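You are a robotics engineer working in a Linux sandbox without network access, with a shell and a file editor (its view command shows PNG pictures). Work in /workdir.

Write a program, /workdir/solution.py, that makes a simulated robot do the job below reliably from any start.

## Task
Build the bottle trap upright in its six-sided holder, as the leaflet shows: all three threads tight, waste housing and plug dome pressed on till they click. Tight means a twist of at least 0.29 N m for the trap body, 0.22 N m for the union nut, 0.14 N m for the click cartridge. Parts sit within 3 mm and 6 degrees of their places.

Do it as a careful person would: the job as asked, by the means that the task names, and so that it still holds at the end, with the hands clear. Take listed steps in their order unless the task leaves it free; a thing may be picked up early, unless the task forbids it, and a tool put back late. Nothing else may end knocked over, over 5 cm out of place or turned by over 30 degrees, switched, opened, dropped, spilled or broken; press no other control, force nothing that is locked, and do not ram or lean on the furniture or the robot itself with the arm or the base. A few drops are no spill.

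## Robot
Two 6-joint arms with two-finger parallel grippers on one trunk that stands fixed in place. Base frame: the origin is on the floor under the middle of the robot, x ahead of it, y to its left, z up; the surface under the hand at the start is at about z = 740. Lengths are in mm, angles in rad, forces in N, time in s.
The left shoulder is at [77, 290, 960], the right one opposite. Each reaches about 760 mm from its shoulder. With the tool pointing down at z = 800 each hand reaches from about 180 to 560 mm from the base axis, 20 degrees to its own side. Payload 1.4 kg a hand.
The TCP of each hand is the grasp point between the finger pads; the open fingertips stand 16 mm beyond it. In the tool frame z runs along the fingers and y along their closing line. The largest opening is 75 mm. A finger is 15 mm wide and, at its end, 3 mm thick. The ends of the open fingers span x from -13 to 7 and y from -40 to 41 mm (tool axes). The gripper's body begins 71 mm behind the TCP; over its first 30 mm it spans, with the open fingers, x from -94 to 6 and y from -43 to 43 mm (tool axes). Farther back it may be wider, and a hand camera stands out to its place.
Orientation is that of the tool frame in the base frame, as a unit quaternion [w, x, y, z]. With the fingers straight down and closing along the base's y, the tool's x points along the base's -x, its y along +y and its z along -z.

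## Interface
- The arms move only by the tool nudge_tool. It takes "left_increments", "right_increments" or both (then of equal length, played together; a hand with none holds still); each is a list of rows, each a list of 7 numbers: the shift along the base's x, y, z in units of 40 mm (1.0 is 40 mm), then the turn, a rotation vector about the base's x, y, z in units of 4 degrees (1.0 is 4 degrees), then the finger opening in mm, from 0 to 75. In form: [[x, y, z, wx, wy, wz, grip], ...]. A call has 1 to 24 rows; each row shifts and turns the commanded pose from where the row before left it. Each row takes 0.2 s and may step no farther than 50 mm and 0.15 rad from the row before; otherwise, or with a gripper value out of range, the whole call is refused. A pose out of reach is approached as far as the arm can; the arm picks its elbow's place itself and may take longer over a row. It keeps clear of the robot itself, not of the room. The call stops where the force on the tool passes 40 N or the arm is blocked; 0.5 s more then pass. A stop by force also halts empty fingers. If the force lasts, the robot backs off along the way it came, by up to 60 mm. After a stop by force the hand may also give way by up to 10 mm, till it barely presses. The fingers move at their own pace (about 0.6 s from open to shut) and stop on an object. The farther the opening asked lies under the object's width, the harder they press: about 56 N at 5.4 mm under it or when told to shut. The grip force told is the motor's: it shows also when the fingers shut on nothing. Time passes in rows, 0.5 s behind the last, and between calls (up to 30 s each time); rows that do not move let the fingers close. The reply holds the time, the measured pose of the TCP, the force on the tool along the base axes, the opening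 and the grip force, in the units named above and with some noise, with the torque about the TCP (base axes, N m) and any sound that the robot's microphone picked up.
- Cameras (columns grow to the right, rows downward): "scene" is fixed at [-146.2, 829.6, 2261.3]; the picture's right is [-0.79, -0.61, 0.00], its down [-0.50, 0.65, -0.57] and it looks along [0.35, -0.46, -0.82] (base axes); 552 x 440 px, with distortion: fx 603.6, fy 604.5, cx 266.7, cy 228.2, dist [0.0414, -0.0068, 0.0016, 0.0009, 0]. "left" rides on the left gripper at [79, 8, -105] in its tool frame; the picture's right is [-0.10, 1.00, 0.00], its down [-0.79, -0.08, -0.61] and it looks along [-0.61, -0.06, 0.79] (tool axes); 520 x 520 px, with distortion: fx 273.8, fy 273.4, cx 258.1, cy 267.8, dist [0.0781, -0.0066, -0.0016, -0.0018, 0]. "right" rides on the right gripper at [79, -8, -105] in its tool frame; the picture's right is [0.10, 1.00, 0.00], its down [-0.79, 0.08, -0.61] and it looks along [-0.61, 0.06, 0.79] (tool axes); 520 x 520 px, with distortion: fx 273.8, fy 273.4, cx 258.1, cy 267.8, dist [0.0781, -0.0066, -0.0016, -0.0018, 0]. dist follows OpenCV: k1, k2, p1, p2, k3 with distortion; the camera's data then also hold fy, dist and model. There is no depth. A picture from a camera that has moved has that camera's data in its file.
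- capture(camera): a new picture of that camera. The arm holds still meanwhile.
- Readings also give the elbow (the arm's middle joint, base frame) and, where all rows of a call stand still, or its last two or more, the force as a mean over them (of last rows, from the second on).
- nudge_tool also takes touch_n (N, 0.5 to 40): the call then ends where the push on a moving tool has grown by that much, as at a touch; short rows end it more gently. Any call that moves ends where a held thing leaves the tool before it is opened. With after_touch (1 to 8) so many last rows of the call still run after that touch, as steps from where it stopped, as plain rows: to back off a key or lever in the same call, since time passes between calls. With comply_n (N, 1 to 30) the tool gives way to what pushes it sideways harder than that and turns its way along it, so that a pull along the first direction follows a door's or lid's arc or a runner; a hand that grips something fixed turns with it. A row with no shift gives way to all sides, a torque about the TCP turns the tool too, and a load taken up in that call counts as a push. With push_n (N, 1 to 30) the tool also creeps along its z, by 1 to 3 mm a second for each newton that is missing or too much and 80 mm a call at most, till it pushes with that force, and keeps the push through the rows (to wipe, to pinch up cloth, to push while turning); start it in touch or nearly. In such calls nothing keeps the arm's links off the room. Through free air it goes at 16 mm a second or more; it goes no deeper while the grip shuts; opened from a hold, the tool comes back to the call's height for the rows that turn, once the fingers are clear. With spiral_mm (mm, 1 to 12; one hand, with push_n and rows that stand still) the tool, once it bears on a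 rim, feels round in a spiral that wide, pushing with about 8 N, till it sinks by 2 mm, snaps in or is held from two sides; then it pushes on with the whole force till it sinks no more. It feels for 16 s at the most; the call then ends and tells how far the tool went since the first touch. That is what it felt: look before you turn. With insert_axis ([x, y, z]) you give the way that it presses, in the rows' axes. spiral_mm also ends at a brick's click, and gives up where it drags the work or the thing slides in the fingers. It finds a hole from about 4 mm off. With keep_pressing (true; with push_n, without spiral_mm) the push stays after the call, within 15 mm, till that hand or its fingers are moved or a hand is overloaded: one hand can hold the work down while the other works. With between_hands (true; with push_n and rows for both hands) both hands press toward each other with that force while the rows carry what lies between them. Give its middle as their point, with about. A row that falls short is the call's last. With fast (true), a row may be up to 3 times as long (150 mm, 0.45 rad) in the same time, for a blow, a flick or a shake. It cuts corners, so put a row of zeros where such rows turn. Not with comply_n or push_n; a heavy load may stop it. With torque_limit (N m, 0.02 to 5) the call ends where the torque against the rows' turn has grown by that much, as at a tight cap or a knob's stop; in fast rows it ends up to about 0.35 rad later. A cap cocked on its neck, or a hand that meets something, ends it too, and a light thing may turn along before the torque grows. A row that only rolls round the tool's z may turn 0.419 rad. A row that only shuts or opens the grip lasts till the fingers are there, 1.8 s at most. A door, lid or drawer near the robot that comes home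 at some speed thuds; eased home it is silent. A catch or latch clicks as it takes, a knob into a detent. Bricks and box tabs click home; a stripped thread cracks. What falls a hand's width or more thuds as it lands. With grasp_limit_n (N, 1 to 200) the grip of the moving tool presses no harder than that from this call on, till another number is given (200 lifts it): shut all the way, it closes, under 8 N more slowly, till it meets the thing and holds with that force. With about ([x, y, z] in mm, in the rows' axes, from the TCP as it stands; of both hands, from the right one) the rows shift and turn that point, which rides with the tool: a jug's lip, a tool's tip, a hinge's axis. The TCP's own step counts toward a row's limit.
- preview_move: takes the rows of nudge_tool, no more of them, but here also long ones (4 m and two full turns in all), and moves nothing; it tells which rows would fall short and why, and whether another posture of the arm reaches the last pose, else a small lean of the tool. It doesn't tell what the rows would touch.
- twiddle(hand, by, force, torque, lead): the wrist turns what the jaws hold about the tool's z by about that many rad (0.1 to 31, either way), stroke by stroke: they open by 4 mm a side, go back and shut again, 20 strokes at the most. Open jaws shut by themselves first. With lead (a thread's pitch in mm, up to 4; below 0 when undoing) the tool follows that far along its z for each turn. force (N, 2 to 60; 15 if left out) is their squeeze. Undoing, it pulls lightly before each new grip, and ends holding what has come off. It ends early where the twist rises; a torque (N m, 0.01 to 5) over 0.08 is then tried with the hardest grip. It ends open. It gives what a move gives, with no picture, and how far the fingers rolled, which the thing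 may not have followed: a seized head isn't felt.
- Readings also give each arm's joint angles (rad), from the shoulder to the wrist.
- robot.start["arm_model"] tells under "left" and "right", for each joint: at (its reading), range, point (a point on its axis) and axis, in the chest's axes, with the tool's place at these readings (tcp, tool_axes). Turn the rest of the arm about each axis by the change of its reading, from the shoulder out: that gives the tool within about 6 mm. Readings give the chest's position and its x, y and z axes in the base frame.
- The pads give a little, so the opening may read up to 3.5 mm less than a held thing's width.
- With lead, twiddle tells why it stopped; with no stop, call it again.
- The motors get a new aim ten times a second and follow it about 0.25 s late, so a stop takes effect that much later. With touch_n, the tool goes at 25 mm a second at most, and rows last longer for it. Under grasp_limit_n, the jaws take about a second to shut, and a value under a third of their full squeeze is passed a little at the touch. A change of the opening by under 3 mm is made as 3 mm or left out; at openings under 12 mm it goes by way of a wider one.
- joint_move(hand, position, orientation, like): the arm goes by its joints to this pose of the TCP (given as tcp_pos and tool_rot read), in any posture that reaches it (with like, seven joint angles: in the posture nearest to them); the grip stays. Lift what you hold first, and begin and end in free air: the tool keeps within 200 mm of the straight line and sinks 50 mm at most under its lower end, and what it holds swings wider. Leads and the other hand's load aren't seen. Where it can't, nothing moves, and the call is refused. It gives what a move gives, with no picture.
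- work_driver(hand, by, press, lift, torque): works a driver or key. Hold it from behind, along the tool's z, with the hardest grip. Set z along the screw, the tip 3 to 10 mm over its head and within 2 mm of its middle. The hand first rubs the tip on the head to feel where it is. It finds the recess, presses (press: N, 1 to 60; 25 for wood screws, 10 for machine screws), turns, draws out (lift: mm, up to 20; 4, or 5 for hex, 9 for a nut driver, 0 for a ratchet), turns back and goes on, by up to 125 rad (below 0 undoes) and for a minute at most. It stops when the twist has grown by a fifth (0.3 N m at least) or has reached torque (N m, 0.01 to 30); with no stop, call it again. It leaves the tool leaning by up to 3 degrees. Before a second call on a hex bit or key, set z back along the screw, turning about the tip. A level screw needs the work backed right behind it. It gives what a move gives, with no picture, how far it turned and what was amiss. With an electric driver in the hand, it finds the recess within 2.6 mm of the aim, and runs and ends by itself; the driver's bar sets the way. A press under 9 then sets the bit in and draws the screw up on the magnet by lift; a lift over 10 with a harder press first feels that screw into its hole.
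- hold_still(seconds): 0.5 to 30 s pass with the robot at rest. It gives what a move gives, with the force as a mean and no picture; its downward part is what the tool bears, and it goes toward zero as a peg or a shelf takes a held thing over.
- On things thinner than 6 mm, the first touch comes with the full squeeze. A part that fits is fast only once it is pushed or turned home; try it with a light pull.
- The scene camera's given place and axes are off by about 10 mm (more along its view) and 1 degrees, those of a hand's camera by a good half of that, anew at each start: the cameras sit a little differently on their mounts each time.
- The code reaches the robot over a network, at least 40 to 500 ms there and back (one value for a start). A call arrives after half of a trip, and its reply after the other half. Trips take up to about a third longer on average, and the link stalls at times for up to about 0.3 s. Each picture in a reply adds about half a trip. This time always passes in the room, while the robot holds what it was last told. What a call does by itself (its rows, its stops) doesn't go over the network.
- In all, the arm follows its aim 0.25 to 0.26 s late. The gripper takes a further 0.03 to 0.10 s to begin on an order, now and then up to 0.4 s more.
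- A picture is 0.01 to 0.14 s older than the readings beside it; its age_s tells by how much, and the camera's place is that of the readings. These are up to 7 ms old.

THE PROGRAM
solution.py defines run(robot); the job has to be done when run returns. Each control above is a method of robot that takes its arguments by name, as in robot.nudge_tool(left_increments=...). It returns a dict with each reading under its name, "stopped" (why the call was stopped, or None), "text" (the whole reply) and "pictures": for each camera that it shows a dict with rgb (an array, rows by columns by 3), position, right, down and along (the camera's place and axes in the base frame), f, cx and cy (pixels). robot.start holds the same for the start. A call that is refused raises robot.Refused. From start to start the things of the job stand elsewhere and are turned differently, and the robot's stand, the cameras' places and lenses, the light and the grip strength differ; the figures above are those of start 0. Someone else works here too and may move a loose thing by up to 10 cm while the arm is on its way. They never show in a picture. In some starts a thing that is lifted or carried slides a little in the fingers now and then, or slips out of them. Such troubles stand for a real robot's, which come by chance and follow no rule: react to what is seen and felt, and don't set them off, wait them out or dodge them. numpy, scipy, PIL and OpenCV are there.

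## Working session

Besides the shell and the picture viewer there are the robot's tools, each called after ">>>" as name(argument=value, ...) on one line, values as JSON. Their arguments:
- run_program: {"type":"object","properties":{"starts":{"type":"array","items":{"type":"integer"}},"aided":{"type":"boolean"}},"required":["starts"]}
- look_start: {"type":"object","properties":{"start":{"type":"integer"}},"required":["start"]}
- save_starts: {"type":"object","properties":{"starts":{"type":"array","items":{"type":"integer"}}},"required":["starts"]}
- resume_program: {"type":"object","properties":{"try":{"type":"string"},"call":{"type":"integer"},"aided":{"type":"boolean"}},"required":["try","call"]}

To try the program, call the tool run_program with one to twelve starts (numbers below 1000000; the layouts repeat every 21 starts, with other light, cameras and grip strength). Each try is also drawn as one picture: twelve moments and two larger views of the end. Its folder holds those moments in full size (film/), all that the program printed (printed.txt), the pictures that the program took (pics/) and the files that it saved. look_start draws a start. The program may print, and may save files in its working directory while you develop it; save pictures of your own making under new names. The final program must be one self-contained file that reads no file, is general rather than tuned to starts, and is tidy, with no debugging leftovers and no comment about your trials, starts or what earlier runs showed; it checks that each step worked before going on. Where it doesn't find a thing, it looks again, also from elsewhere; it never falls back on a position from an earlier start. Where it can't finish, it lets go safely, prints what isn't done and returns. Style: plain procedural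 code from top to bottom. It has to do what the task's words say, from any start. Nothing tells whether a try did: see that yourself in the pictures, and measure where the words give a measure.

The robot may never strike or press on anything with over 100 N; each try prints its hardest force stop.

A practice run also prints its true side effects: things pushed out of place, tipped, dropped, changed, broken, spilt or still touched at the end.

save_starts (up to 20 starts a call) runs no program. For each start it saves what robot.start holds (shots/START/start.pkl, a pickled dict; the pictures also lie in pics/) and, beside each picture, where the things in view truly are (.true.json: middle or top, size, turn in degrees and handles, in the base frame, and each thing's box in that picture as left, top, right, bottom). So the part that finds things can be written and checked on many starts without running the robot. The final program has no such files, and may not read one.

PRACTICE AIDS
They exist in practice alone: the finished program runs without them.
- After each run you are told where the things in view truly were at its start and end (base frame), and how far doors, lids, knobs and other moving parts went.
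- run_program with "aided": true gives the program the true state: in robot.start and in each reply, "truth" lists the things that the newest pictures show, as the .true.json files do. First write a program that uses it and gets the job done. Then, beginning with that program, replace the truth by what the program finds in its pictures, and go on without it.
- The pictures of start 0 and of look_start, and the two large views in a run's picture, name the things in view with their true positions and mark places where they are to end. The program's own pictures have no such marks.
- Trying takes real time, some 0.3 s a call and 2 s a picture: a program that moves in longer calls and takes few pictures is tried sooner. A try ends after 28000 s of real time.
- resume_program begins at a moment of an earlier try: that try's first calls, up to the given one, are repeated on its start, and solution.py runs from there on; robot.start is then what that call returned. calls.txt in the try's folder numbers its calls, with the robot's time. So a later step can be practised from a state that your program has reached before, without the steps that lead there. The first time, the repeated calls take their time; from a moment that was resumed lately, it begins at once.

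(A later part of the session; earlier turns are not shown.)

```bash
cd /workdir/dev && cat src/00* src/10_math.py src/20_arm.py src/30_move.py 2>/dev/null
```

```text
"""Builds the bottle trap in its holder, step by step as the leaflet shows.

Lengths are in mm, angles in rad. A pose is a pair (place, rotation matrix) in the base frame.
"""
from types import SimpleNamespace

import cv2
import numpy as np
from scipy.spatial.distance import cdist
from scipy.spatial.transform import Rotation

TABLE = 740.0
SIDE = {"left": 1.0, "right": -1.0}
OTHER = {"left": "right", "right": "left"}
UP = np.array([0.0, 0.0, 1.0])
DOWN = np.diag([-1.0, 1.0, -1.0])
DEG = np.pi / 180

S = SimpleNamespace()  # what the program knows about the robot and the table


class Trouble(Exception):
    """A step did not work out."""


# ---------------------------------------------------------------- geometry

def rx(a):
    c, s = np.cos(a), np.sin(a)
    return np.array([[1, 0, 0], [0, c, -s], [0, s, c]])


def ry(a):
    c, s = np.cos(a), np.sin(a)
    return np.array([[c, 0, s], [0, 1, 0], [-s, 0, c]])


def rz(a):
    c, s = np.cos(a), np.sin(a)
    return np.array([[c, -s, 0], [s, c, 0], [0, 0, 1]])


def turn(vector):
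    return cv2.Rodrigues(np.asarray(vector, float))[0]


def turn_vector(R):
    return Rotation.from_matrix(R).as_rotvec()


def norm(v):
    return np.linalg.norm(v, axis=-1)


def unit(v):
    return v / np.maximum(norm(v), 1e-9)[..., None]


def wrap(a, period=2 * np.pi):
    return (a + period / 2) % period - period / 2


def bearing(v):
    return np.arctan2(v[1], v[0])


def level(a):
    return np.array([np.cos(a), np.sin(a), 0.0])


def swing(a, b):
    """The shortest turn that takes direction a to direction b."""
    axis = np.cross(a, b)
    return turn(unit(axis) * np.arctan2(norm(axis), a @ b))


def compose(a, b):
    return a[0] + a[1] @ b[0], a[1] @ b[1]


def invert(a):
    return -a[1].T @ a[0], a[1].T


def place(pose, points):
    return np.asarray(points, float) @ pose[1].T + pose[0]


def tool(heading, tilt):
    """Fingers closing level, leaning from straight down toward the heading."""
    return rz(heading) @ ry(-tilt) @ DOWN
# ---------------------------------------------------------------- the arms

JOINT_LOW = np.array([-2.58, -1.53, 0.36, -1.535, 0.035, -2.059])
JOINT_HIGH = np.array([2.58, 2.05, 3.05, 1.535, 3.106, 2.059])
BACKLASH = 0.085 * DEG  # to either side, in the first joint
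BENT_ELBOW = 0.75  # with a straighter elbow the readings can't be trusted
UPPER_ARM, FOREARM, FOREARM_BEND = 264.0, 252.24, 0.2402
WRIST_TO_TCP = np.array([44.0, 0.0, 166.3])
# An arm's errors: joint offsets, give under weight, play of the wrist joints, the camera's mount, the arm's foot.
OFFSETS, GIVE, PLAY, MOUNT, FOOT = slice(0, 6), slice(6, 11), slice(11, 14), slice(14, 20), slice(20, 25)
ERROR_USUAL = np.r_[[0] * 6, 0.04, 0.05, 0.3, 0.5, 0.27, 0.1, 0.1, 0.25, [0] * 11] * DEG
ERROR_SPREAD = np.r_[np.array([0.6, 0.6, 0.6, 3, 3, 3, 0.06, 0.1, 0.25, 0.5, 0.3, 0.07, 0.07, 0.15]) * DEG,
                     5.5, 3.5, 5.5, [0.35 * DEG] * 3, 20, 10, 10, 0.3 * DEG, 0.3 * DEG]


def shoulder(hand):
    return np.array([60.0, 300.0 * SIDE[hand], 960.0])


def links(hand, q):
    """The places of shoulder, elbow, forearm's end and wrist, and the tool's pose."""
    s = SIDE[hand]
    column = rz(-s * q[0])
    upper = column @ ry(q[1])
    fore = upper @ ry(q[2] - np.pi / 2)
    wrist = fore @ ry(q[3] - np.pi / 2)
    R = wrist @ rx(s * (q[4] - np.pi / 2)) @ rz(s * q[5]) @ DOWN
    steps = [shoulder(hand) + 20 * column[:, 0], UPPER_ARM * upper[:, 2], fore @ [245, 0, 60], -74 * wrist[:, 2]]
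    points = np.cumsum(steps, 0)
    return points, (points[3] + R @ WRIST_TO_TCP, R)


def forward(hand, q):
    return links(hand, q)[1]


def inverse(hand, pose, loose=False):
    """The joint angles for a tool pose; None beyond the arm's length, unless loose."""
    s = SIDE[hand]
    wrist = pose[0] - pose[1] @ WRIST_TO_TCP - shoulder(hand)
    column = bearing(wrist)
    M = rz(-column) @ pose[1] @ DOWN
    pitch = np.arctan2(M[0, 2], M[2, 2])
    x = np.hypot(wrist[0], wrist[1]) - 20 + 74 * np.sin(pitch)
    z = wrist[2] + 74 * np.cos(pitch)
    c = (x * x + z * z - UPPER_ARM ** 2 - FOREARM ** 2) / (2 * UPPER_ARM * FOREARM)
    if abs(c) > 1 and not loose:
        return None
    bend = np.arccos(np.clip(c, -1, 1))
    q1 = np.arctan2(x, z) - np.arctan2(FOREARM * np.sin(bend), UPPER_ARM + FOREARM * np.cos(bend))
    q2 = bend + FOREARM_BEND
    return np.array([-s * column, q1, q2, pitch - q1 - q2 + np.pi,
                     np.pi / 2 - s * np.arcsin(np.clip(M[1, 2], -1, 1)), s * np.arctan2(M[1, 0], M[1, 1])])


def weight_torques(hand, q):
    """Roughly what the arm's own weight puts on its joints, in N m."""
    s = SIDE[hand]
    points, pose = links(hand, q)
    across = rz(-s * q[0])[:, 1]
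    masses = [(1.47, (points[0] + points[1]) / 2), (0.98, (points[1] + points[2]) / 2),
              (0.47, (points[2] + points[3]) / 2), (0.40, points[3]), (0.75, place(pose, [-36, 0, -100]))]
    axes = [across, across, across, s * unit(np.cross(across, -pose[1][:, 2])), -s * pose[1][:, 2]]
    pivots = [points[0], points[1], points[2], points[3], points[3]]
    torques = [0.0]
    for k, (axis, pivot) in enumerate(zip(axes, pivots)):
        lever = sum(m * (at - pivot) for m, at in masses[k:])
        torques.append(0.00981 * (lever[0] * axis[1] - lever[1] * axis[0]))
    return np.array(torques)


def joint_errors(torques, errors):
    play = np.r_[0, 0, 0, errors[PLAY]] * np.tanh(torques / 0.05)
    return errors[OFFSETS] + np.r_[0, errors[GIVE]] * torques + play


def foot_error(hand, errors):
    R = turn([*errors[FOOT][3:], 0])
    return errors[FOOT][:3] + shoulder(hand) - R @ shoulder(hand), R


def real_pose(hand, q, errors, torques=None):
    """Where the tool really is when the motors read these angles."""
    torques = weight_torques(hand, q) if torques is None else torques
    return compose(foot_error(hand, errors), forward(hand, q + joint_errors(torques, errors)))


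def true_pose(hand, read):
    return real_pose(hand, inverse(hand, read, loose=True), S.errors[hand])


def motor_joints(hand, pose):
    """The motor angles that really put the tool at this pose."""
    errors = S.errors[hand]
    real = inverse(hand, compose(invert(foot_error(hand, errors)), pose), loose=True)
    q = real - errors[OFFSETS]
    for _ in range(2):
        q = real - joint_errors(weight_torques(hand, q), errors)
    return q


def slack(hand, pose, elbow=BENT_ELBOW):
    """How far the nearest joint is from its limit at this pose; negative out of reach."""
    real = inverse(hand, pose)
    q = None if real is None else inverse(hand, (pose[0] - S.errors[hand][FOOT][:3], pose[1]))
    if q is None:
        return -1.0
    q = q - S.errors[hand][OFFSETS]
    return min((q - JOINT_LOW).min(), (JOINT_HIGH - q).min(), real[2] - elbow)


def mount(hand, errors=None):
    """The hand camera's pose in the tool frame, as built or with an arm's errors."""
    s = SIDE[hand]
    at = np.array([79.2, 7.75 * s, -104.8])
    R = turn([-0.4966, -0.5473, 1.6019] if s > 0 else [-0.5334, -0.4838, 1.4153])
    return (at, R) if errors is None else (at + errors[MOUNT][:3], turn(errors[MOUNT][3:]) @ R)
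# ---------------------------------------------------------------- keeping clear of things

# Balls (x, y, z, radius) that cover a shut finger and the rest of the hand, in the tool frame.
FINGER_BALLS = np.array([[4.5, 1.5, 13.5, 2], [-3, 1.5, 13.5, 2], [4, 2.3, 6, 2.6], [-10, 2, 6, 2.4], [4, 2.8, -3, 3], [-18, 2.8, -3, 3],
                         [3, 4, -12, 4], [-11, 4, -12, 4], [-25, 4, -12, 4], [1, 7, -26, 7], [-17, 7, -26, 7], [-36, 7, -26, 7],
                         [-2, 11, -42, 10], [-26, 11, -42, 10], [-46, 10, -30, 10], [-60, 13, -40, 15],
                         [-5, 13, -60, 13], [-36, 13, -60, 13], [-62, 13, -60, 13], [-82, 13, -66, 16]])
HAND_BALLS = np.array([[x, y, -82, 16] for x in (-9, -44, -80) for y in (-30, 0, 30)]
                      + [[-44, 0, -115, 36], [-44, 0, -160, 38], [-44, 0, -200, 40], [-80, 0, -102, 15]]
                      + [[10, 0, -124, 10], [35, 0, -122, 10], [60, 0, -120, 10]])


def hand_balls(hand, gap, spare=0.0):
    """Balls that cover a hand, with some room to spare round all but the fingers."""
    cameras = [[*(lens - 14 * axes[:, 2]), 17] for lens, axes in (mount(hand), mount(hand, S.errors[hand]))]
    fingers = [(FINGER_BALLS + [0, gap / 2, 0, 0]) * [1, side, 1, 1] for side in (1, -1)]
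    return np.vstack(fingers + [np.vstack([HAND_BALLS, cameras]) + [0, 0, 0, spare]])


def arm_balls(hand, pose, balls):
    """Balls that ride with the tool, put into the base frame, and those of the forearm and of the motor that stands out from the wrist."""
    _, elbow, forearm, wrist = links(hand, inverse(hand, pose, loose=True))[0]
    outward = unit(np.cross(np.cross(UP, wrist - shoulder(hand)), forearm - wrist))
    own = [[*at, 40] for at in np.linspace(elbow, forearm, 5)] + [[*(wrist + 63 * outward), 44]]
    return np.vstack([np.c_[place(pose, balls[:, :3]), balls[:, 3]], own])


def surroundings(blocks, table=True):
    """A function that tells how near some balls come to the table or to blocks (pose, half size, rounded or not)."""
    middles, axes = np.array([b[0][0] for b in blocks], float), np.array([b[0][1] for b in blocks])
    halves, rounded = np.array([b[1] for b in blocks], float), np.array([b[2] for b in blocks])

    def nearest(balls):
        out = np.abs((balls[:, :3] - middles[:, None]) @ axes)
        out[rounded, :, 0], out[rounded, :, 1] = norm(out[rounded, :, :2]), 0
        out -= halves[:, None]
        distance = (norm(np.maximum(out, 0)) + np.minimum(out.max(-1), 0)).min(0)
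        return ((np.minimum(distance, balls[:, 2] - TABLE) if table else distance) - balls[:, 3]).min()
    return nearest


def apart(balls, others):
    return (cdist(balls[:, :3], others[:, :3]) - others[:, 3] - balls[:, 3:]).min()


def room_for(hand):
    """A function that tells how near the arm, with what it holds, comes to anything at a pose of its tool."""
    other = OTHER[hand]
    its_balls = arm_balls(other, aim(other), hand_balls(other, S.grip[other]))
    own = hand_balls(hand, S.gap[hand])
    if hand in S.hold:
        own = np.vstack([own, part_balls(S.hold[hand].name, S.hold[hand].pose)])
    nearest = surroundings(obstacles())

    def room(pose):
        balls = arm_balls(hand, pose, own)
        return min(nearest(balls), apart(balls, its_balls) - 15)
    return room


# ---------------------------------------------------------------- moving

def read_pose(reply, hand):
    w, x, y, z = reply[hand + "_tool_rot"]
    return np.array(reply[hand + "_tcp_pos"], float), Rotation.from_quat([x, y, z, w]).as_matrix()


def with_backlash(hand, read):
    """A read pose, turned by what the first joint's link trails its motor."""
    R = rz(S.trail[hand])
    return shoulder(hand) + R @ (read[0] - shoulder(hand)), R @ read[1]


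def note(reply):
    S.reply = reply
    for hand in SIDE:
        read = read_pose(reply, hand)
        motor = bearing(place(read, -WRIST_TO_TCP) - shoulder(hand))
        S.trail[hand] = np.clip(S.trail[hand] + S.motor.get(hand, motor) - motor, -BACKLASH, BACKLASH)
        S.motor[hand], S.read[hand], S.gap[hand] = motor, with_backlash(hand, read), reply[hand + "_finger_gap"]
    return reply


def here(hand):
    return true_pose(hand, S.read[hand])


def aim(hand):
    return true_pose(hand, S.command[hand])


def send(hand, path, make_room=True, **options):
    """Plays a path of motor poses with the grip that is set; gives the last reply. An idle hand that bars the way is parked."""
    for first in range(0, len(path), 24):
        rows = []
        for pose in path[first:first + 24]:
            before = S.command[hand]
            rows.append([*((pose[0] - before[0]) / 40), *(turn_vector(pose[1] @ before[1].T) / (4 * DEG)), S.grip[hand]])
            S.command[hand] = pose
        reply = note(S.robot.nudge_tool(**{hand + "_increments": np.array(rows).tolist()}, **options))
        ended = reply["stopped"] or "out of reach" in reply["text"]
        if ended:
            S.command[hand] = S.read[hand]
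        if hand in S.hold and (S.gap[hand] < 0.3 * S.hold[hand].width or "left the tool" in reply["text"]):
            S.lost_at, S.grip[hand] = here(hand)[0], 75.0
            raise Trouble(f"the {S.hold.pop(hand).name} slipped out of the fingers")
        if "other arm" in reply["text"] and make_room and S.grip[OTHER[hand]]:
            park(OTHER[hand], False)
            rest = path[np.argmin([norm(pose[0] - S.read[hand][0]) + 100 * norm(turn_vector(pose[1] @ S.read[hand][1].T)) for pose in path]):]
            return send(hand, line_steps(S.command[hand], rest[0], 5) + rest[1:], False, **options)
        if ended:
            break
    return reply


def joint_steps(hand, start, goal, step=35.0):
    """Motor angles along the way from one posture to another, a row apart."""
    probe = [forward(hand, start + (goal - start) * u) for u in np.linspace(0, 1, 7)]
    length = 6 * max(max(norm(b[0] - a[0]) / step, norm(turn_vector(b[1] @ a[1].T)) / 0.125)
                     for a, b in zip(probe, probe[1:]))
    return np.linspace(start, goal, int(length) + 2)[1:]


def line_steps(start, goal, step):
    """Poses along the straight way from one pose to another."""
    shift, turning = goal[0] - start[0], turn_vector(goal[1] @ start[1].T)
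    rows = int(max(norm(shift) / step, norm(turning) / 0.1)) + 1
    return [(start[0] + shift * k / rows, turn(turning * k / rows) @ start[1]) for k in range(1, rows + 1)]


def follow(hand, poses, **options):
    return send(hand, [forward(hand, motor_joints(hand, pose)) for pose in poses], **options)


def go_straight(hand, pose, step=15.0, **options):
    return follow(hand, line_steps(aim(hand), pose, step), **options)


def shift_by(hand, shift, step=15.0, **options):
    at, R = aim(hand)
    return go_straight(hand, (at + shift, R), step, **options)


def set_grip(hand, opening, **options):
    S.grip[hand] = float(np.clip(opening, 0, 75))
    return send(hand, [S.command[hand]], **options)


def find_way(hand, start, goal):
    """Postures that lead from one to another clear of everything, or None. Trees of ways grow from both ends till they meet."""
    room_at = room_for(hand)

    def room(q):
        return room_at(real_pose(hand, q, S.errors[hand]))

    def free(a, b):
        return all(room(q) + 2 > min(25, *(there + 0.3 * norm(forward(hand, q)[0] - at) for there, at in ends))
                   for q in joint_steps(hand, a, b, 20)[::-1])

    def nearest(ways, q):
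        return min(ways, key=lambda way: norm((way[-1] - q) * [2, 2, 1.5, 1, 1, 0.7]))

    def cut_short(way):
        ahead = next(k for k in range(len(way) - 1, 0, -1) if k == 1 or free(way[0], way[k]))
        return [way[ahead]] + (cut_short(way[ahead:]) if ahead < len(way) - 1 else [])

    ends = [(room(q), forward(hand, q)[0]) for q in (start, goal)]
    if ends[1][0] < 0:
        return None
    if free(start, goal):
        return [goal]
    random, trees = np.random.default_rng(len(S.tried)), ([[start]], [[goal]])
    for k in range(900):
        spread = random.uniform(0.1, 0.4 + k / 400)
        toward = start + random.random() * (goal - start) + spread * (0.6 * random.normal(size=6) + [0, -0.8, 0, 0, 0, 0])
        way = nearest(trees[k % 2], toward)
        stop = np.clip(way[-1] + (toward - way[-1]) * random.uniform(0.2, 1), JOINT_LOW + 0.1, JOINT_HIGH - 0.1)
        if free(way[-1], stop):
            trees[k % 2].append(way + [stop])
            first, last = nearest(trees[0], stop), nearest(trees[1], stop)
            if free(first[-1], last[-1]):
                return cut_short(first + last[::-1])
    return None


def travel(hand, pose, make_room=True):
    """Takes the hand to a pose by a way that is clear; the other hand makes room if it has to."""
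    if S.grip[hand] and abs(S.grip[hand] - S.gap[hand]) > 5:
        set_grip(hand, S.grip[hand])
    for _ in range(3):
        q = inverse(hand, S.command[hand], loose=True)
        way = find_way(hand, q, motor_joints(hand, pose))
        if way is None and make_room:
            park(OTHER[hand], False)
            way = find_way(hand, q, motor_joints(hand, pose))
        if way is None:
            raise Trouble(f"no clear way for the {hand} hand")
        path = [forward(hand, step) for a, b in zip([q, *way], way) for step in joint_steps(hand, a, b)]
        if send(hand, path, make_room)["stopped"]:
            break
        miss = norm(here(hand)[0] - pose[0])
        if miss > 4.5:
            S.command[hand] = S.read[hand]
        if miss < 30:
            return go_straight(hand, pose) if miss > 4.5 else S.reply
    raise Trouble(f"the {hand} hand was stopped on its way")


def park(hand, make_room=True):
    pose = np.array([215, 470 * SIDE[hand], 1010.0]), tool(0.8 * SIDE[hand], 0.3)
    if S.watcher == hand:
        S.watcher = None
    if norm(aim(hand)[0] - pose[0]) > 25:
        travel(hand, pose, make_room)
```

```bash
cd /workdir/dev && cat src/70_grasp.py src/75_handle.py src/80_press.py
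```

```text
# ---------------------------------------------------------------- choosing grasps

PAD = np.array([-2.0, 0.0, 8.0])  # the point of the finger pads that is put on a part's axis


def grasp(name, zone, heading, tilt, roll=0.0):
    """The tool's pose in a part's frame. Rolled by a quarter turn, it takes a flange by its faces."""
    R = tool(heading, tilt)
    pad = PAD + [0, 0, (2, 2, 5)[zone] * (name == "cartridge")]
    dip = max((R @ (pad - corner))[2] for corner in FINGER[2:5] * [1, 0, 1])
    _, height, aside = PARTS[name].grips[zone]
    point = height * UP - aside * level(heading) if abs(roll) > 1 else (height + dip) * UP + aside * R[:, 1]
    return point - R @ rz(roll) @ pad, R @ rz(roll)


def opening_for(name, zone):
    return min(PARTS[name].grips[zone][0] + 18, 75)


def by_wall(name):
    return PARTS[name].grips[0][2] != 0


def standing(pose):
    return pose[1][2, 2] > 0.8


def centre_of(name, pose):
    return place(pose, PARTS[name].height / 2 * UP)


def grounded(name, pose):
    """A part's pose, raised if it seems to reach into the table."""
    least = PARTS[name].height / 2 if abs(pose[1][2, 2]) > 0.9 else PARTS[name].lying
    return pose[0] + max(TABLE + least - centre_of(name, pose)[2], 0) * UP, pose[1]


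def backed(pose, distance=50.0):
    """The pose from which the hand comes in to this one."""
    return pose[0] - distance * unit(pose[1][:, 2] - 0.4 * UP), pose[1]


def grasps(name, pose):
    """Ways to hold a part that rests at this pose: (zone, heading, tilt, roll) in its own frame."""
    if standing(pose):
        leans = [(zone, tilt, 0) for zone in range(1 + by_wall(name)) for tilt in (-24, -12, 0, 12, 22, 30, 37, 43, 48, 52, 56, 61)]
        leans += [(1, 68, roll) for roll in (-90, 90) if name == "strainer"]
        return [(zone, heading, tilt * DEG, roll * DEG) for heading in np.arange(0, 360, 15) * DEG for zone, tilt, roll in leans]
    below = bearing(-pose[1][2])
    zones = [zone for zone, grip in enumerate(PARTS[name].grips) if not grip[2]]
    return [(zone, below + slope * DEG + (tilt < 0) * np.pi, tilt * DEG, roll * DEG) for zone in zones
            for slope in (0, -12, 12, -24, 24) for tilt in (*range(42, 143, 6), *range(-138, -37, 6))
            for roll in ((0, -16, 16) if name == "cartridge" else (0,))]


def merit(hand, pose, balls, nearest, brush=0.0, elbow=0.6):
    """How comfortably a hand gets to a pose and away again, if it may seem to brush things by so much; zero where it can't."""
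    ease = min(slack(hand, pose, elbow), 0.4)
    if ease < 0.03 or slack(hand, backed(pose), elbow) < 0.03:
        return 0.0
    room = min(nearest(arm_balls(hand, at, balls)) for at in (pose, backed(pose, 20), backed(pose)))
    return np.interp(room, [-brush, 0, 0.8, 4], [0, 0.3 * (brush > 0), 0.6, 1]) * (ease / 0.4) ** 0.5 * (1 - 0.8 * abs(pose[1][2, 1]))


def pick_options(name, turn_of=None):
    """The grasps that can be made on a resting part, the best first: (merit, hand, way)."""
    pose, options = grounded(name, S.places[name]), []
    nearest, itself = surroundings(obstacles([name], turn_of)), surroundings(part_blocks(name, (np.zeros(3), np.eye(3))), False)
    for hand in SIDE:
        for zone, (width, _, aside) in enumerate(PARTS[name].grips):
            balls, shut = hand_balls(hand, opening_for(name, zone)), hand_balls(hand, width + 3)
            for way in (way for way in grasps(name, pose) if way[0] == zone):
                at = compose(pose, grasp(name, *way))
                worth = merit(hand, at, balls, nearest, 2.5)
                if worth and (aside or itself(np.c_[place(grasp(name, *way[:3]), shut[:, :3]), shut[:, 3]]) > 0):
                    straight = 0.7 + 0.3 * np.cos(bearing(at[1][:, 1]) - bearing(at[0] - shoulder(hand)) - np.pi / 2)
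                    tries = sum(norm(at[0] - old[0]) < 30 and np.trace(at[1].T @ old[1]) > 2.85 for old in S.tried)
                    options.append((worth * straight * 0.6 ** tries * (0.5 if way[3] or zone > 1 else 1), hand, way))
    return sorted(options, reverse=True)


def rise(name):
    """How far above its seat a part is clear of those before it."""
    return max([HOLDER_TOP] + [PARTS[other].seat + PARTS[other].height for other in parts_before(name)]) - PARTS[name].seat


def seat_chooser(name):
    """A function that tells, for a grasp, how well the part can be brought to its seat and by which turn: (merit, yaw)."""
    nearest, known = surroundings(obstacles([name, "holder"] if name == "cup" else [name], name)), {}

    def best_turn(hand, way):
        zone, heading, tilt, roll = way
        width, _, aside = PARTS[name].grips[zone]
        if zone and not aside or roll or not 0 <= tilt < (45 if name in CLICKS else 92) * DEG:
            return 0.0, 0.0
        hold, balls = grasp(name, *way), hand_balls(hand, width + 10, 7)
        outward = bearing(S.fixed["holder"][0] - shoulder(hand)) - bearing(S.fixed["holder"][1][:, 0]) - heading
        best = 0.0, 0.0
        for yaw in np.arange(6) * 60 * DEG if name == "cup" else outward + np.array([0, -20, 20, -45, 45, -70, 70]) * DEG:
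            worth = merit(hand, compose(seat_pose(name, yaw, PARTS[name].let_go + 3), hold), balls, nearest, elbow=BENT_ELBOW)
            if worth and slack(hand, compose(seat_pose(name, yaw, rise(name) + 25), hold)) > 0.05:
                lean = 1 - 0.5 * abs(tilt - (12 if aside else 30) * DEG)
                best = max(best, (worth * lean * (0.55 + 0.45 * np.cos(yaw - outward)), yaw))
        return best

    def choose(hand, way):
        key = hand, way[0], *way[2:], round(wrap(way[1], 60 * DEG), 2) if name == "cup" else 0
        if key not in known:
            known[key] = way[1], *best_turn(hand, way)
        heading, worth, yaw = known[key]
        return worth, yaw + heading - way[1]
    return choose


def plan_direct(name, options):
    """The best of some grasps for taking a part straight to its seat: (merit, hand, way, yaw)."""
    choose = seat_chooser(name)
    return max(((worth * at_seat, hand, way, yaw) for worth, hand, way in options for at_seat, yaw in [choose(hand, way)]), default=(0,))


def laid_down(name, pose, spot, yaw):
    """A resting part's pose when it is turned about the upright and put on the bare table at a spot."""
    R = pose[1]
    if standing(pose):
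        return np.array([*spot, TABLE]), rz(yaw) @ swing(R[:, 2], UP) @ R
    R = rz(yaw) @ swing(R[:, 2], unit(R[:, 2] * [1, 1, name == "body"])) @ R
    return np.array([*spot, TABLE + PARTS[name].lying]) - PARTS[name].height / 2 * R[:, 2], R


def plan_move(name, options):
    """The best way to put a part where it can be taken better: (merit, hand, way, new pose)."""
    pose, now, then = S.places[name], obstacles([name]), obstacles([name], name)
    near_now, near_then, clear, choose = surroundings(now), surroundings(then), surroundings(now + then, False), seat_chooser(name)
    size = np.hypot(PARTS[name].radius, PARTS[name].height / 2 * (not standing(pose)))
    spots = [(x, y) for x in range(240, 580, 40) for y in range(-480, 481, 40) if clear(np.array([[x, y, TABLE + 15, size]])) > 25]
    flat = laid_down(name, pose, spots[0], 0)
    finals = [(choose(hand, way)[0], hand, way) for hand in SIDE for way in grasps(name, flat)
              if standing(pose) or abs((flat[1] @ grasp(name, *way)[1])[2, 1]) < 0.1]
    finals = [final for final in finals if final[0] > 0.5 * max(finals)[0]] or options
    random, balls, best = np.random.default_rng(0), {}, (0,)

    def worth_at(staged, option, nearest):
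        worth, hand, way = option
        if (hand, way[0]) not in balls:
            balls[hand, way[0]] = hand_balls(hand, opening_for(name, way[0]))
        return worth * merit(hand, compose(staged, grasp(name, *way)), balls[hand, way[0]], nearest, 4)

    for _ in range(2500):
        staged = laid_down(name, pose, spots[random.integers(len(spots))], random.uniform(-np.pi, np.pi))
        first = options[int(random.random() ** 2 * len(options))]
        ease = worth_at(staged, first, near_now)
        if ease * (max(finals)[0] + 0.02) > best[0]:
            later = max(worth_at(staged, finals[k], near_then) for k in random.integers(len(finals), size=6))
            roomy = min(clear(np.array([[*centre_of(name, staged), size]])), 70) / 70
            near = np.exp(-((norm((centre_of(name, staged) - shoulder(first[1]))[:2]) - 370) / 200) ** 2)
            best = max(best, (ease * (later + 0.02 * near) * roomy, *first[1:], staged), key=lambda plan: plan[0])
    return best


def in_the_way(name):
    """Whether a part should be moved before its turn: it has rolled against something, or the trap would bar it."""
    pose = S.places[name]
    if name == "cartridge" and surroundings(obstacles([name, "rack", "leaflet"]), False)(part_balls(name, pose)) < 4:
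        return bool(pick_options(name))
    if norm((centre_of(name, pose) - S.fixed["holder"][0])[:2]) > 160:
        return False
    now, then = (max(pick_options(name, turn_of), default=(0,))[0] for turn_of in (None, name))
    return then < 0.4 and now > 1.5 * then
# ---------------------------------------------------------------- taking and bringing parts

def spread_in(axes, shifts, turns):
    """The covariance of a pose that may stray by so much along and about some axes."""
    both = np.kron(np.eye(2), axes)
    return both @ np.diag(np.r_[shifts, np.array(turns) * DEG] ** 2) @ both.T


def steer(hand, goal, step=5.0):
    """Goes straight to a pose, allowing for how far the tool now trails its command."""
    (at, R), command = here(hand), aim(hand)
    return go_straight(hand, (command[0] + goal[0] - at, goal[1] @ R.T @ command[1]), step)


def settle(hand, goal, within=(0.5, 0.5, 0.8), tries=6):
    """Corrects the command till the readings say that the tool is at the goal."""
    for _ in range(tries):
        (at, R), command = here(hand), aim(hand)
        if norm((goal[0] - at) / within) < 1 or norm(command[0] - at) > 6:
            break
        follow(hand, [(command[0] + 0.6 * (goal[0] - at), turn(0.4 * turn_vector(goal[1] @ R.T)) @ command[1])])


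def see_resting(view, name, pose, within):
    """Finds a part on the table near a pose."""
    turns = [0.3, 0.3, 8 if name == "cup" else 0.01] if standing(pose) else [3, 3, 8]
    angles = (0, -20, 20, -10, 10, 30) if within > 4 and (name == "cup" or not standing(pose)) else (0,)
    anchor = PARTS[name].height / 2
    guesses = [(centre_of(name, pose), rz(a * DEG) @ pose[1]) for a in angles]
    fit = locate([view], part_outline(name, anchor=anchor), guesses, spread_in(np.eye(3), [within / 2, within / 2, 2], turns))
    fit.pose = place(fit.pose, -anchor * UP), fit.pose[1]
    return fit


def slid_guesses(pose, tool_pose, angles):
    """A held part's pose when it has swung between the finger pads by each of some angles."""
    pivot = place(tool_pose, PAD)
    return [(pivot + R @ (pose[0] - pivot), R @ pose[1]) for R in (turn(a * DEG * tool_pose[1][:, 1]) for a in angles)]


def see_held(view, name):
    """Finds a part between the fingers: where it should be, unless it clearly has slid."""
    pose, outline = compose(view.tool, S.hold[view.hand].pose), part_outline(name)
    loose = 3 if by_wall(name) else 0.3
    kept = locate([view], outline, [pose], spread_in(view.tool[1], [1, loose / 3, 1], [loose / 2] * 3))
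    slid = locate([view], outline, slid_guesses(pose, view.tool, (0, -7, 7)), spread_in(view.tool[1], [5, loose, 5], [loose, 5, loose]))
    return slid if slid.support > kept.support + 0.08 else kept


def top_of(name):
    return PARTS[name].height if name in PARTS else HOLDER_TOP


def tower():
    return [("holder", S.fixed["holder"])] + [(name, S.places[name]) for name in S.built]


def screens(name, others):
    """The parts at the tower that may hide some of the named one."""
    return [entry for entry in dict(tower() + list(others)).items() if entry[0] not in (name, "holder")]


def register(view, others):
    """Corrects a picture's camera by where it shows the tower, past other parts; gives the correction."""
    firm = [entry for entry in tower() if entry[0] not in ("tube", "washer", "cartridge", *dict(others))]
    top = place(firm[-1][1], top_of(firm[-1][0]) * UP)

    def outline(eye):
        curves = []
        for name, at in firm[-4:]:
            points, tangents = part_outline(name, screens(name, others), at, spacing=4)(place(invert(at), eye + top))
            curves.append((place(at, points) - top, tangents @ at[1].T))
        return [np.vstack(c) for c in zip(*curves)]

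    fit = locate([view], outline, [(top, np.eye(3))], spread_in(np.eye(3), [3] * 3, [0.4] * 3))
    if fit.support < 0.5:
        wide = locate([view], outline, [(top, np.eye(3))], spread_in(np.eye(3), [10, 10, 4], [0.5] * 3))
        fit = wide if wide.support > fit.support + 0.07 else fit
    view.registered = fit.support > 0.35 and fit.count > 20
    shift = (top - fit.pose[0]) * view.registered
    view.pose, view.tool = (view.pose[0] + shift, view.pose[1]), (view.tool[0] + shift, view.tool[1])
    return shift


def see_in_tower(views, name, guesses, anchor, others, spread):
    """Finds a part at the tower; the spread is that of the point at the height anchor on its axis."""
    outline = part_outline(name, screens(name, others), guesses[0], anchor)
    fit = locate(views, outline, [(place(pose, anchor * UP), pose[1]) for pose in guesses], spread)
    fit.point, fit.pose = fit.pose[0], (place(fit.pose, -anchor * UP), fit.pose[1])
    return fit


def upright_spread(name, shift, lean):
    return spread_in(np.eye(3), [shift] * 3, [lean, lean, 3 if name in ("holder", "cup", "body") else 0.01])


def watch(hand, target, worker):
    """Takes a hand to where its camera sees a target from the side of the other hand, which goes through the worker poses."""
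    other = OTHER[hand]
    its_balls = np.vstack([arm_balls(other, pose, hand_balls(other, 75)) for pose in worker])
    its_sight = bearing(target - place(worker[0], mount(other)[0]))
    nearest, balls, choices = surroundings(obstacles()), hand_balls(hand, S.gap[hand]), []
    for heading in np.arange(0, 360, 10) * DEG:
        for distance, tilt in ((190, 52), (220, 52), (220, 64), (260, 52), (260, 64), (320, 52), (320, 64), (400, 52)):
            pose = viewpoint(hand, target, tool(heading, tilt * DEG), distance, (0, -0.3))
            if slack(hand, pose) > 0.08:
                own = arm_balls(hand, pose, balls)
                sight = np.linspace(place(pose, mount(hand)[0]), target, 12)[:-3]
                if apart(own, its_balls) > 45 and nearest(own) > 20 and apart(np.c_[sight, 0 * sight[:, 0]], its_balls) > 10:
                    unbarred = 0.4 + (nearest(np.c_[sight - np.linspace(0, 30, 9)[:, None] * UP, 0 * sight[:, 0]]) > 3)
                    choices.append((abs(np.sin(heading - its_sight)) * unbarred / distance * min(slack(hand, pose), 0.35) ** 0.5, pose))
    for _, pose in sorted(choices, key=lambda choice: -choice[0])[:3]:
        if find_way(hand, inverse(hand, S.command[hand], True), motor_joints(hand, pose)):
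            travel(hand, pose)
            S.watcher = hand
            return
    park(hand)


def look_at_tower(hand, others):
    """Pictures of the tower from a hand and from the other one, if it watches, and how the first had to be corrected."""
    views = [look(hand)]
    if S.watcher == OTHER[hand]:
        views.append(look(S.watcher))
        hide_hand(views[1], hand, S.fixed["holder"][0])
    shifts = [register(view, others) for view in views]
    return [view for view in views if view.registered or view.hand == hand], shifts[0]


def line_up(name, hand, yaw, hover, within, looks):
    """Steers the held part, by what the cameras show, till it hovers over the one that it goes on.

    Gives the tool's pose at which the part's foot would be level with that one's top, and true over it.
    """
    mate = PARTS[name].mate
    base, carried = dict(tower())[mate], None
    for trial in range(looks):
        pose = compose(here(hand), carried or S.hold[hand].pose)
        views, shift = look_at_tower(hand, [(name, pose)])
        pose = pose if carried else (pose[0] + shift, pose[1])
        loose = mate in ("tube", "cartridge") and not carried
        lower = see_in_tower(views, mate, [base], top_of(mate), [(name, pose)], upright_spread(mate, *((2.5, 2) if loose else (0.8, 0.5))))
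        if carried:
            upper = see_in_tower(views, name, [pose], 0, [(mate, lower.pose)], upright_spread(name, 1.2, 0.7))
        else:
            upper = see_in_tower(views, name, slid_guesses(pose, views[0].tool, (0, -5, 5)), 0, [(mate, lower.pose)],
                                 spread_in(views[0].tool[1], [5, 2, 5], [1, 3, 1]))
        if min(lower.support, upper.support) < 0.22:
            raise Trouble(f"the {name} doesn't show over the {mate}")
        if upper.support > 0.5 and views[0].registered:
            S.hold[hand].pose = compose(invert(views[0].tool), upper.pose)
        base, carried = lower.pose, compose(invert(here(hand)), upper.pose)
        R = base[1] @ rz(yaw) if name == "cup" else swing(upper.pose[1][:, 2], base[1][:, 2] if mate == "tube" else UP) @ upper.pose[1]
        goal, axis = compose((lower.point, R), invert(carried)), R[:, 2]
        hover = max(hover, 1.5 - place(invert(carried), FINGER[2:5])[:, 2].min() * by_wall(name))
        miss = (upper.point - lower.point - hover * axis) @ R
        if trial == looks - 1 or trial and norm(miss[:2]) < within and abs(miss[2]) < 0.3 * hover + 0.5:
            break
        above = goal[0] + (hover if trial else max(hover + 2, 9)) * axis, goal[1]
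        steer(hand, above)
        settle(hand, above, (within, within, 1.5))
    return goal, axis


def lower(hand, start, axis, depth, free=0.0):
    """Lowers the tool along an axis, steering it for the first free mm; gives how far it got."""
    done, sag = 0.0, (aim(hand)[0] - here(hand)[0]) @ axis
    top = aim(hand)[0] @ axis + (start[0] - here(hand)[0]) @ axis
    while done < depth + 2.5:
        at, R = aim(hand)
        miss = start[0] - here(hand)[0]
        aside = 0.6 * (miss - (miss @ axis) * axis) * (done <= free)
        done += 5 if free + 6 < done < depth - 8 or done < free - 8 else 2.5
        reply = follow(hand, [(at + aside + (top - done - at @ axis) * axis, R)])
        if (here(hand)[0] - aim(hand)[0]) @ axis + sag > 3.8 or reply[hand + "_contact_force"] @ axis > 15 or reply["stopped"]:
            break
    return (start[0] - here(hand)[0]) @ axis
# ---------------------------------------------------------------- pressing

STIFFNESS = np.array([370, 370, 370, 16, 16, 16.0])  # of the joints, in N m per rad


def jacobian(hand, q):
    """How the finger pads shift and turn with each joint."""
    before = forward(hand, q)
    after = [forward(hand, q + nudge) for nudge in 1e-4 * np.eye(6)]
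    return np.array([np.r_[place(pose, PAD) - place(before, PAD), turn_vector(pose[1] @ before[1].T)] for pose in after]).T / 1e-4


def press(hand, most):
    """Pushes the held part straight down, harder and harder till it clicks, and eases off; tells whether it clicked.

    The soft joints are wound up for each force, so that the tool neither slides nor tips.
    """
    goal, rest = here(hand), inverse(hand, S.read[hand], loose=True)
    J, weight, errors = jacobian(hand, rest), weight_torques(hand, rest), S.errors[hand]
    per_newton, trim, clicked, resting = J[2] / 1000, np.zeros(6), False, S.read[hand][0][2]

    def wind_up(force):
        torques = force * per_newton
        return forward(hand, rest + trim - torques / STIFFNESS + joint_errors(weight, errors) - joint_errors(weight + torques, errors))

    for force in np.arange(3.0, 2 * most, 2.0):
        reply = send(hand, [wind_up(force)])
        felt = reply[hand + "_contact_force"][2]
        pose = real_pose(hand, inverse(hand, S.read[hand], loose=True), errors, weight + felt * per_newton)
        miss = np.r_[(place(goal, PAD) - place(pose, PAD)) * [1, 1, 0], turn_vector(goal[1] @ pose[1].T)]
        trim += 0.5 * np.linalg.solve(J, miss)
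        clicked = "snap" in reply["text"] or "click" in reply["text"]
        if clicked or reply["stopped"] or felt > most:
            break
    for share in np.arange(0.85, -0.1, -0.15):
        if S.read[hand][0][2] > resting + 1 or reply["stopped"]:
            S.command[hand] = S.read[hand]
            break
        trim *= 0.7
        reply = send(hand, [wind_up(max(share, 0) * force)])
    return clicked
```

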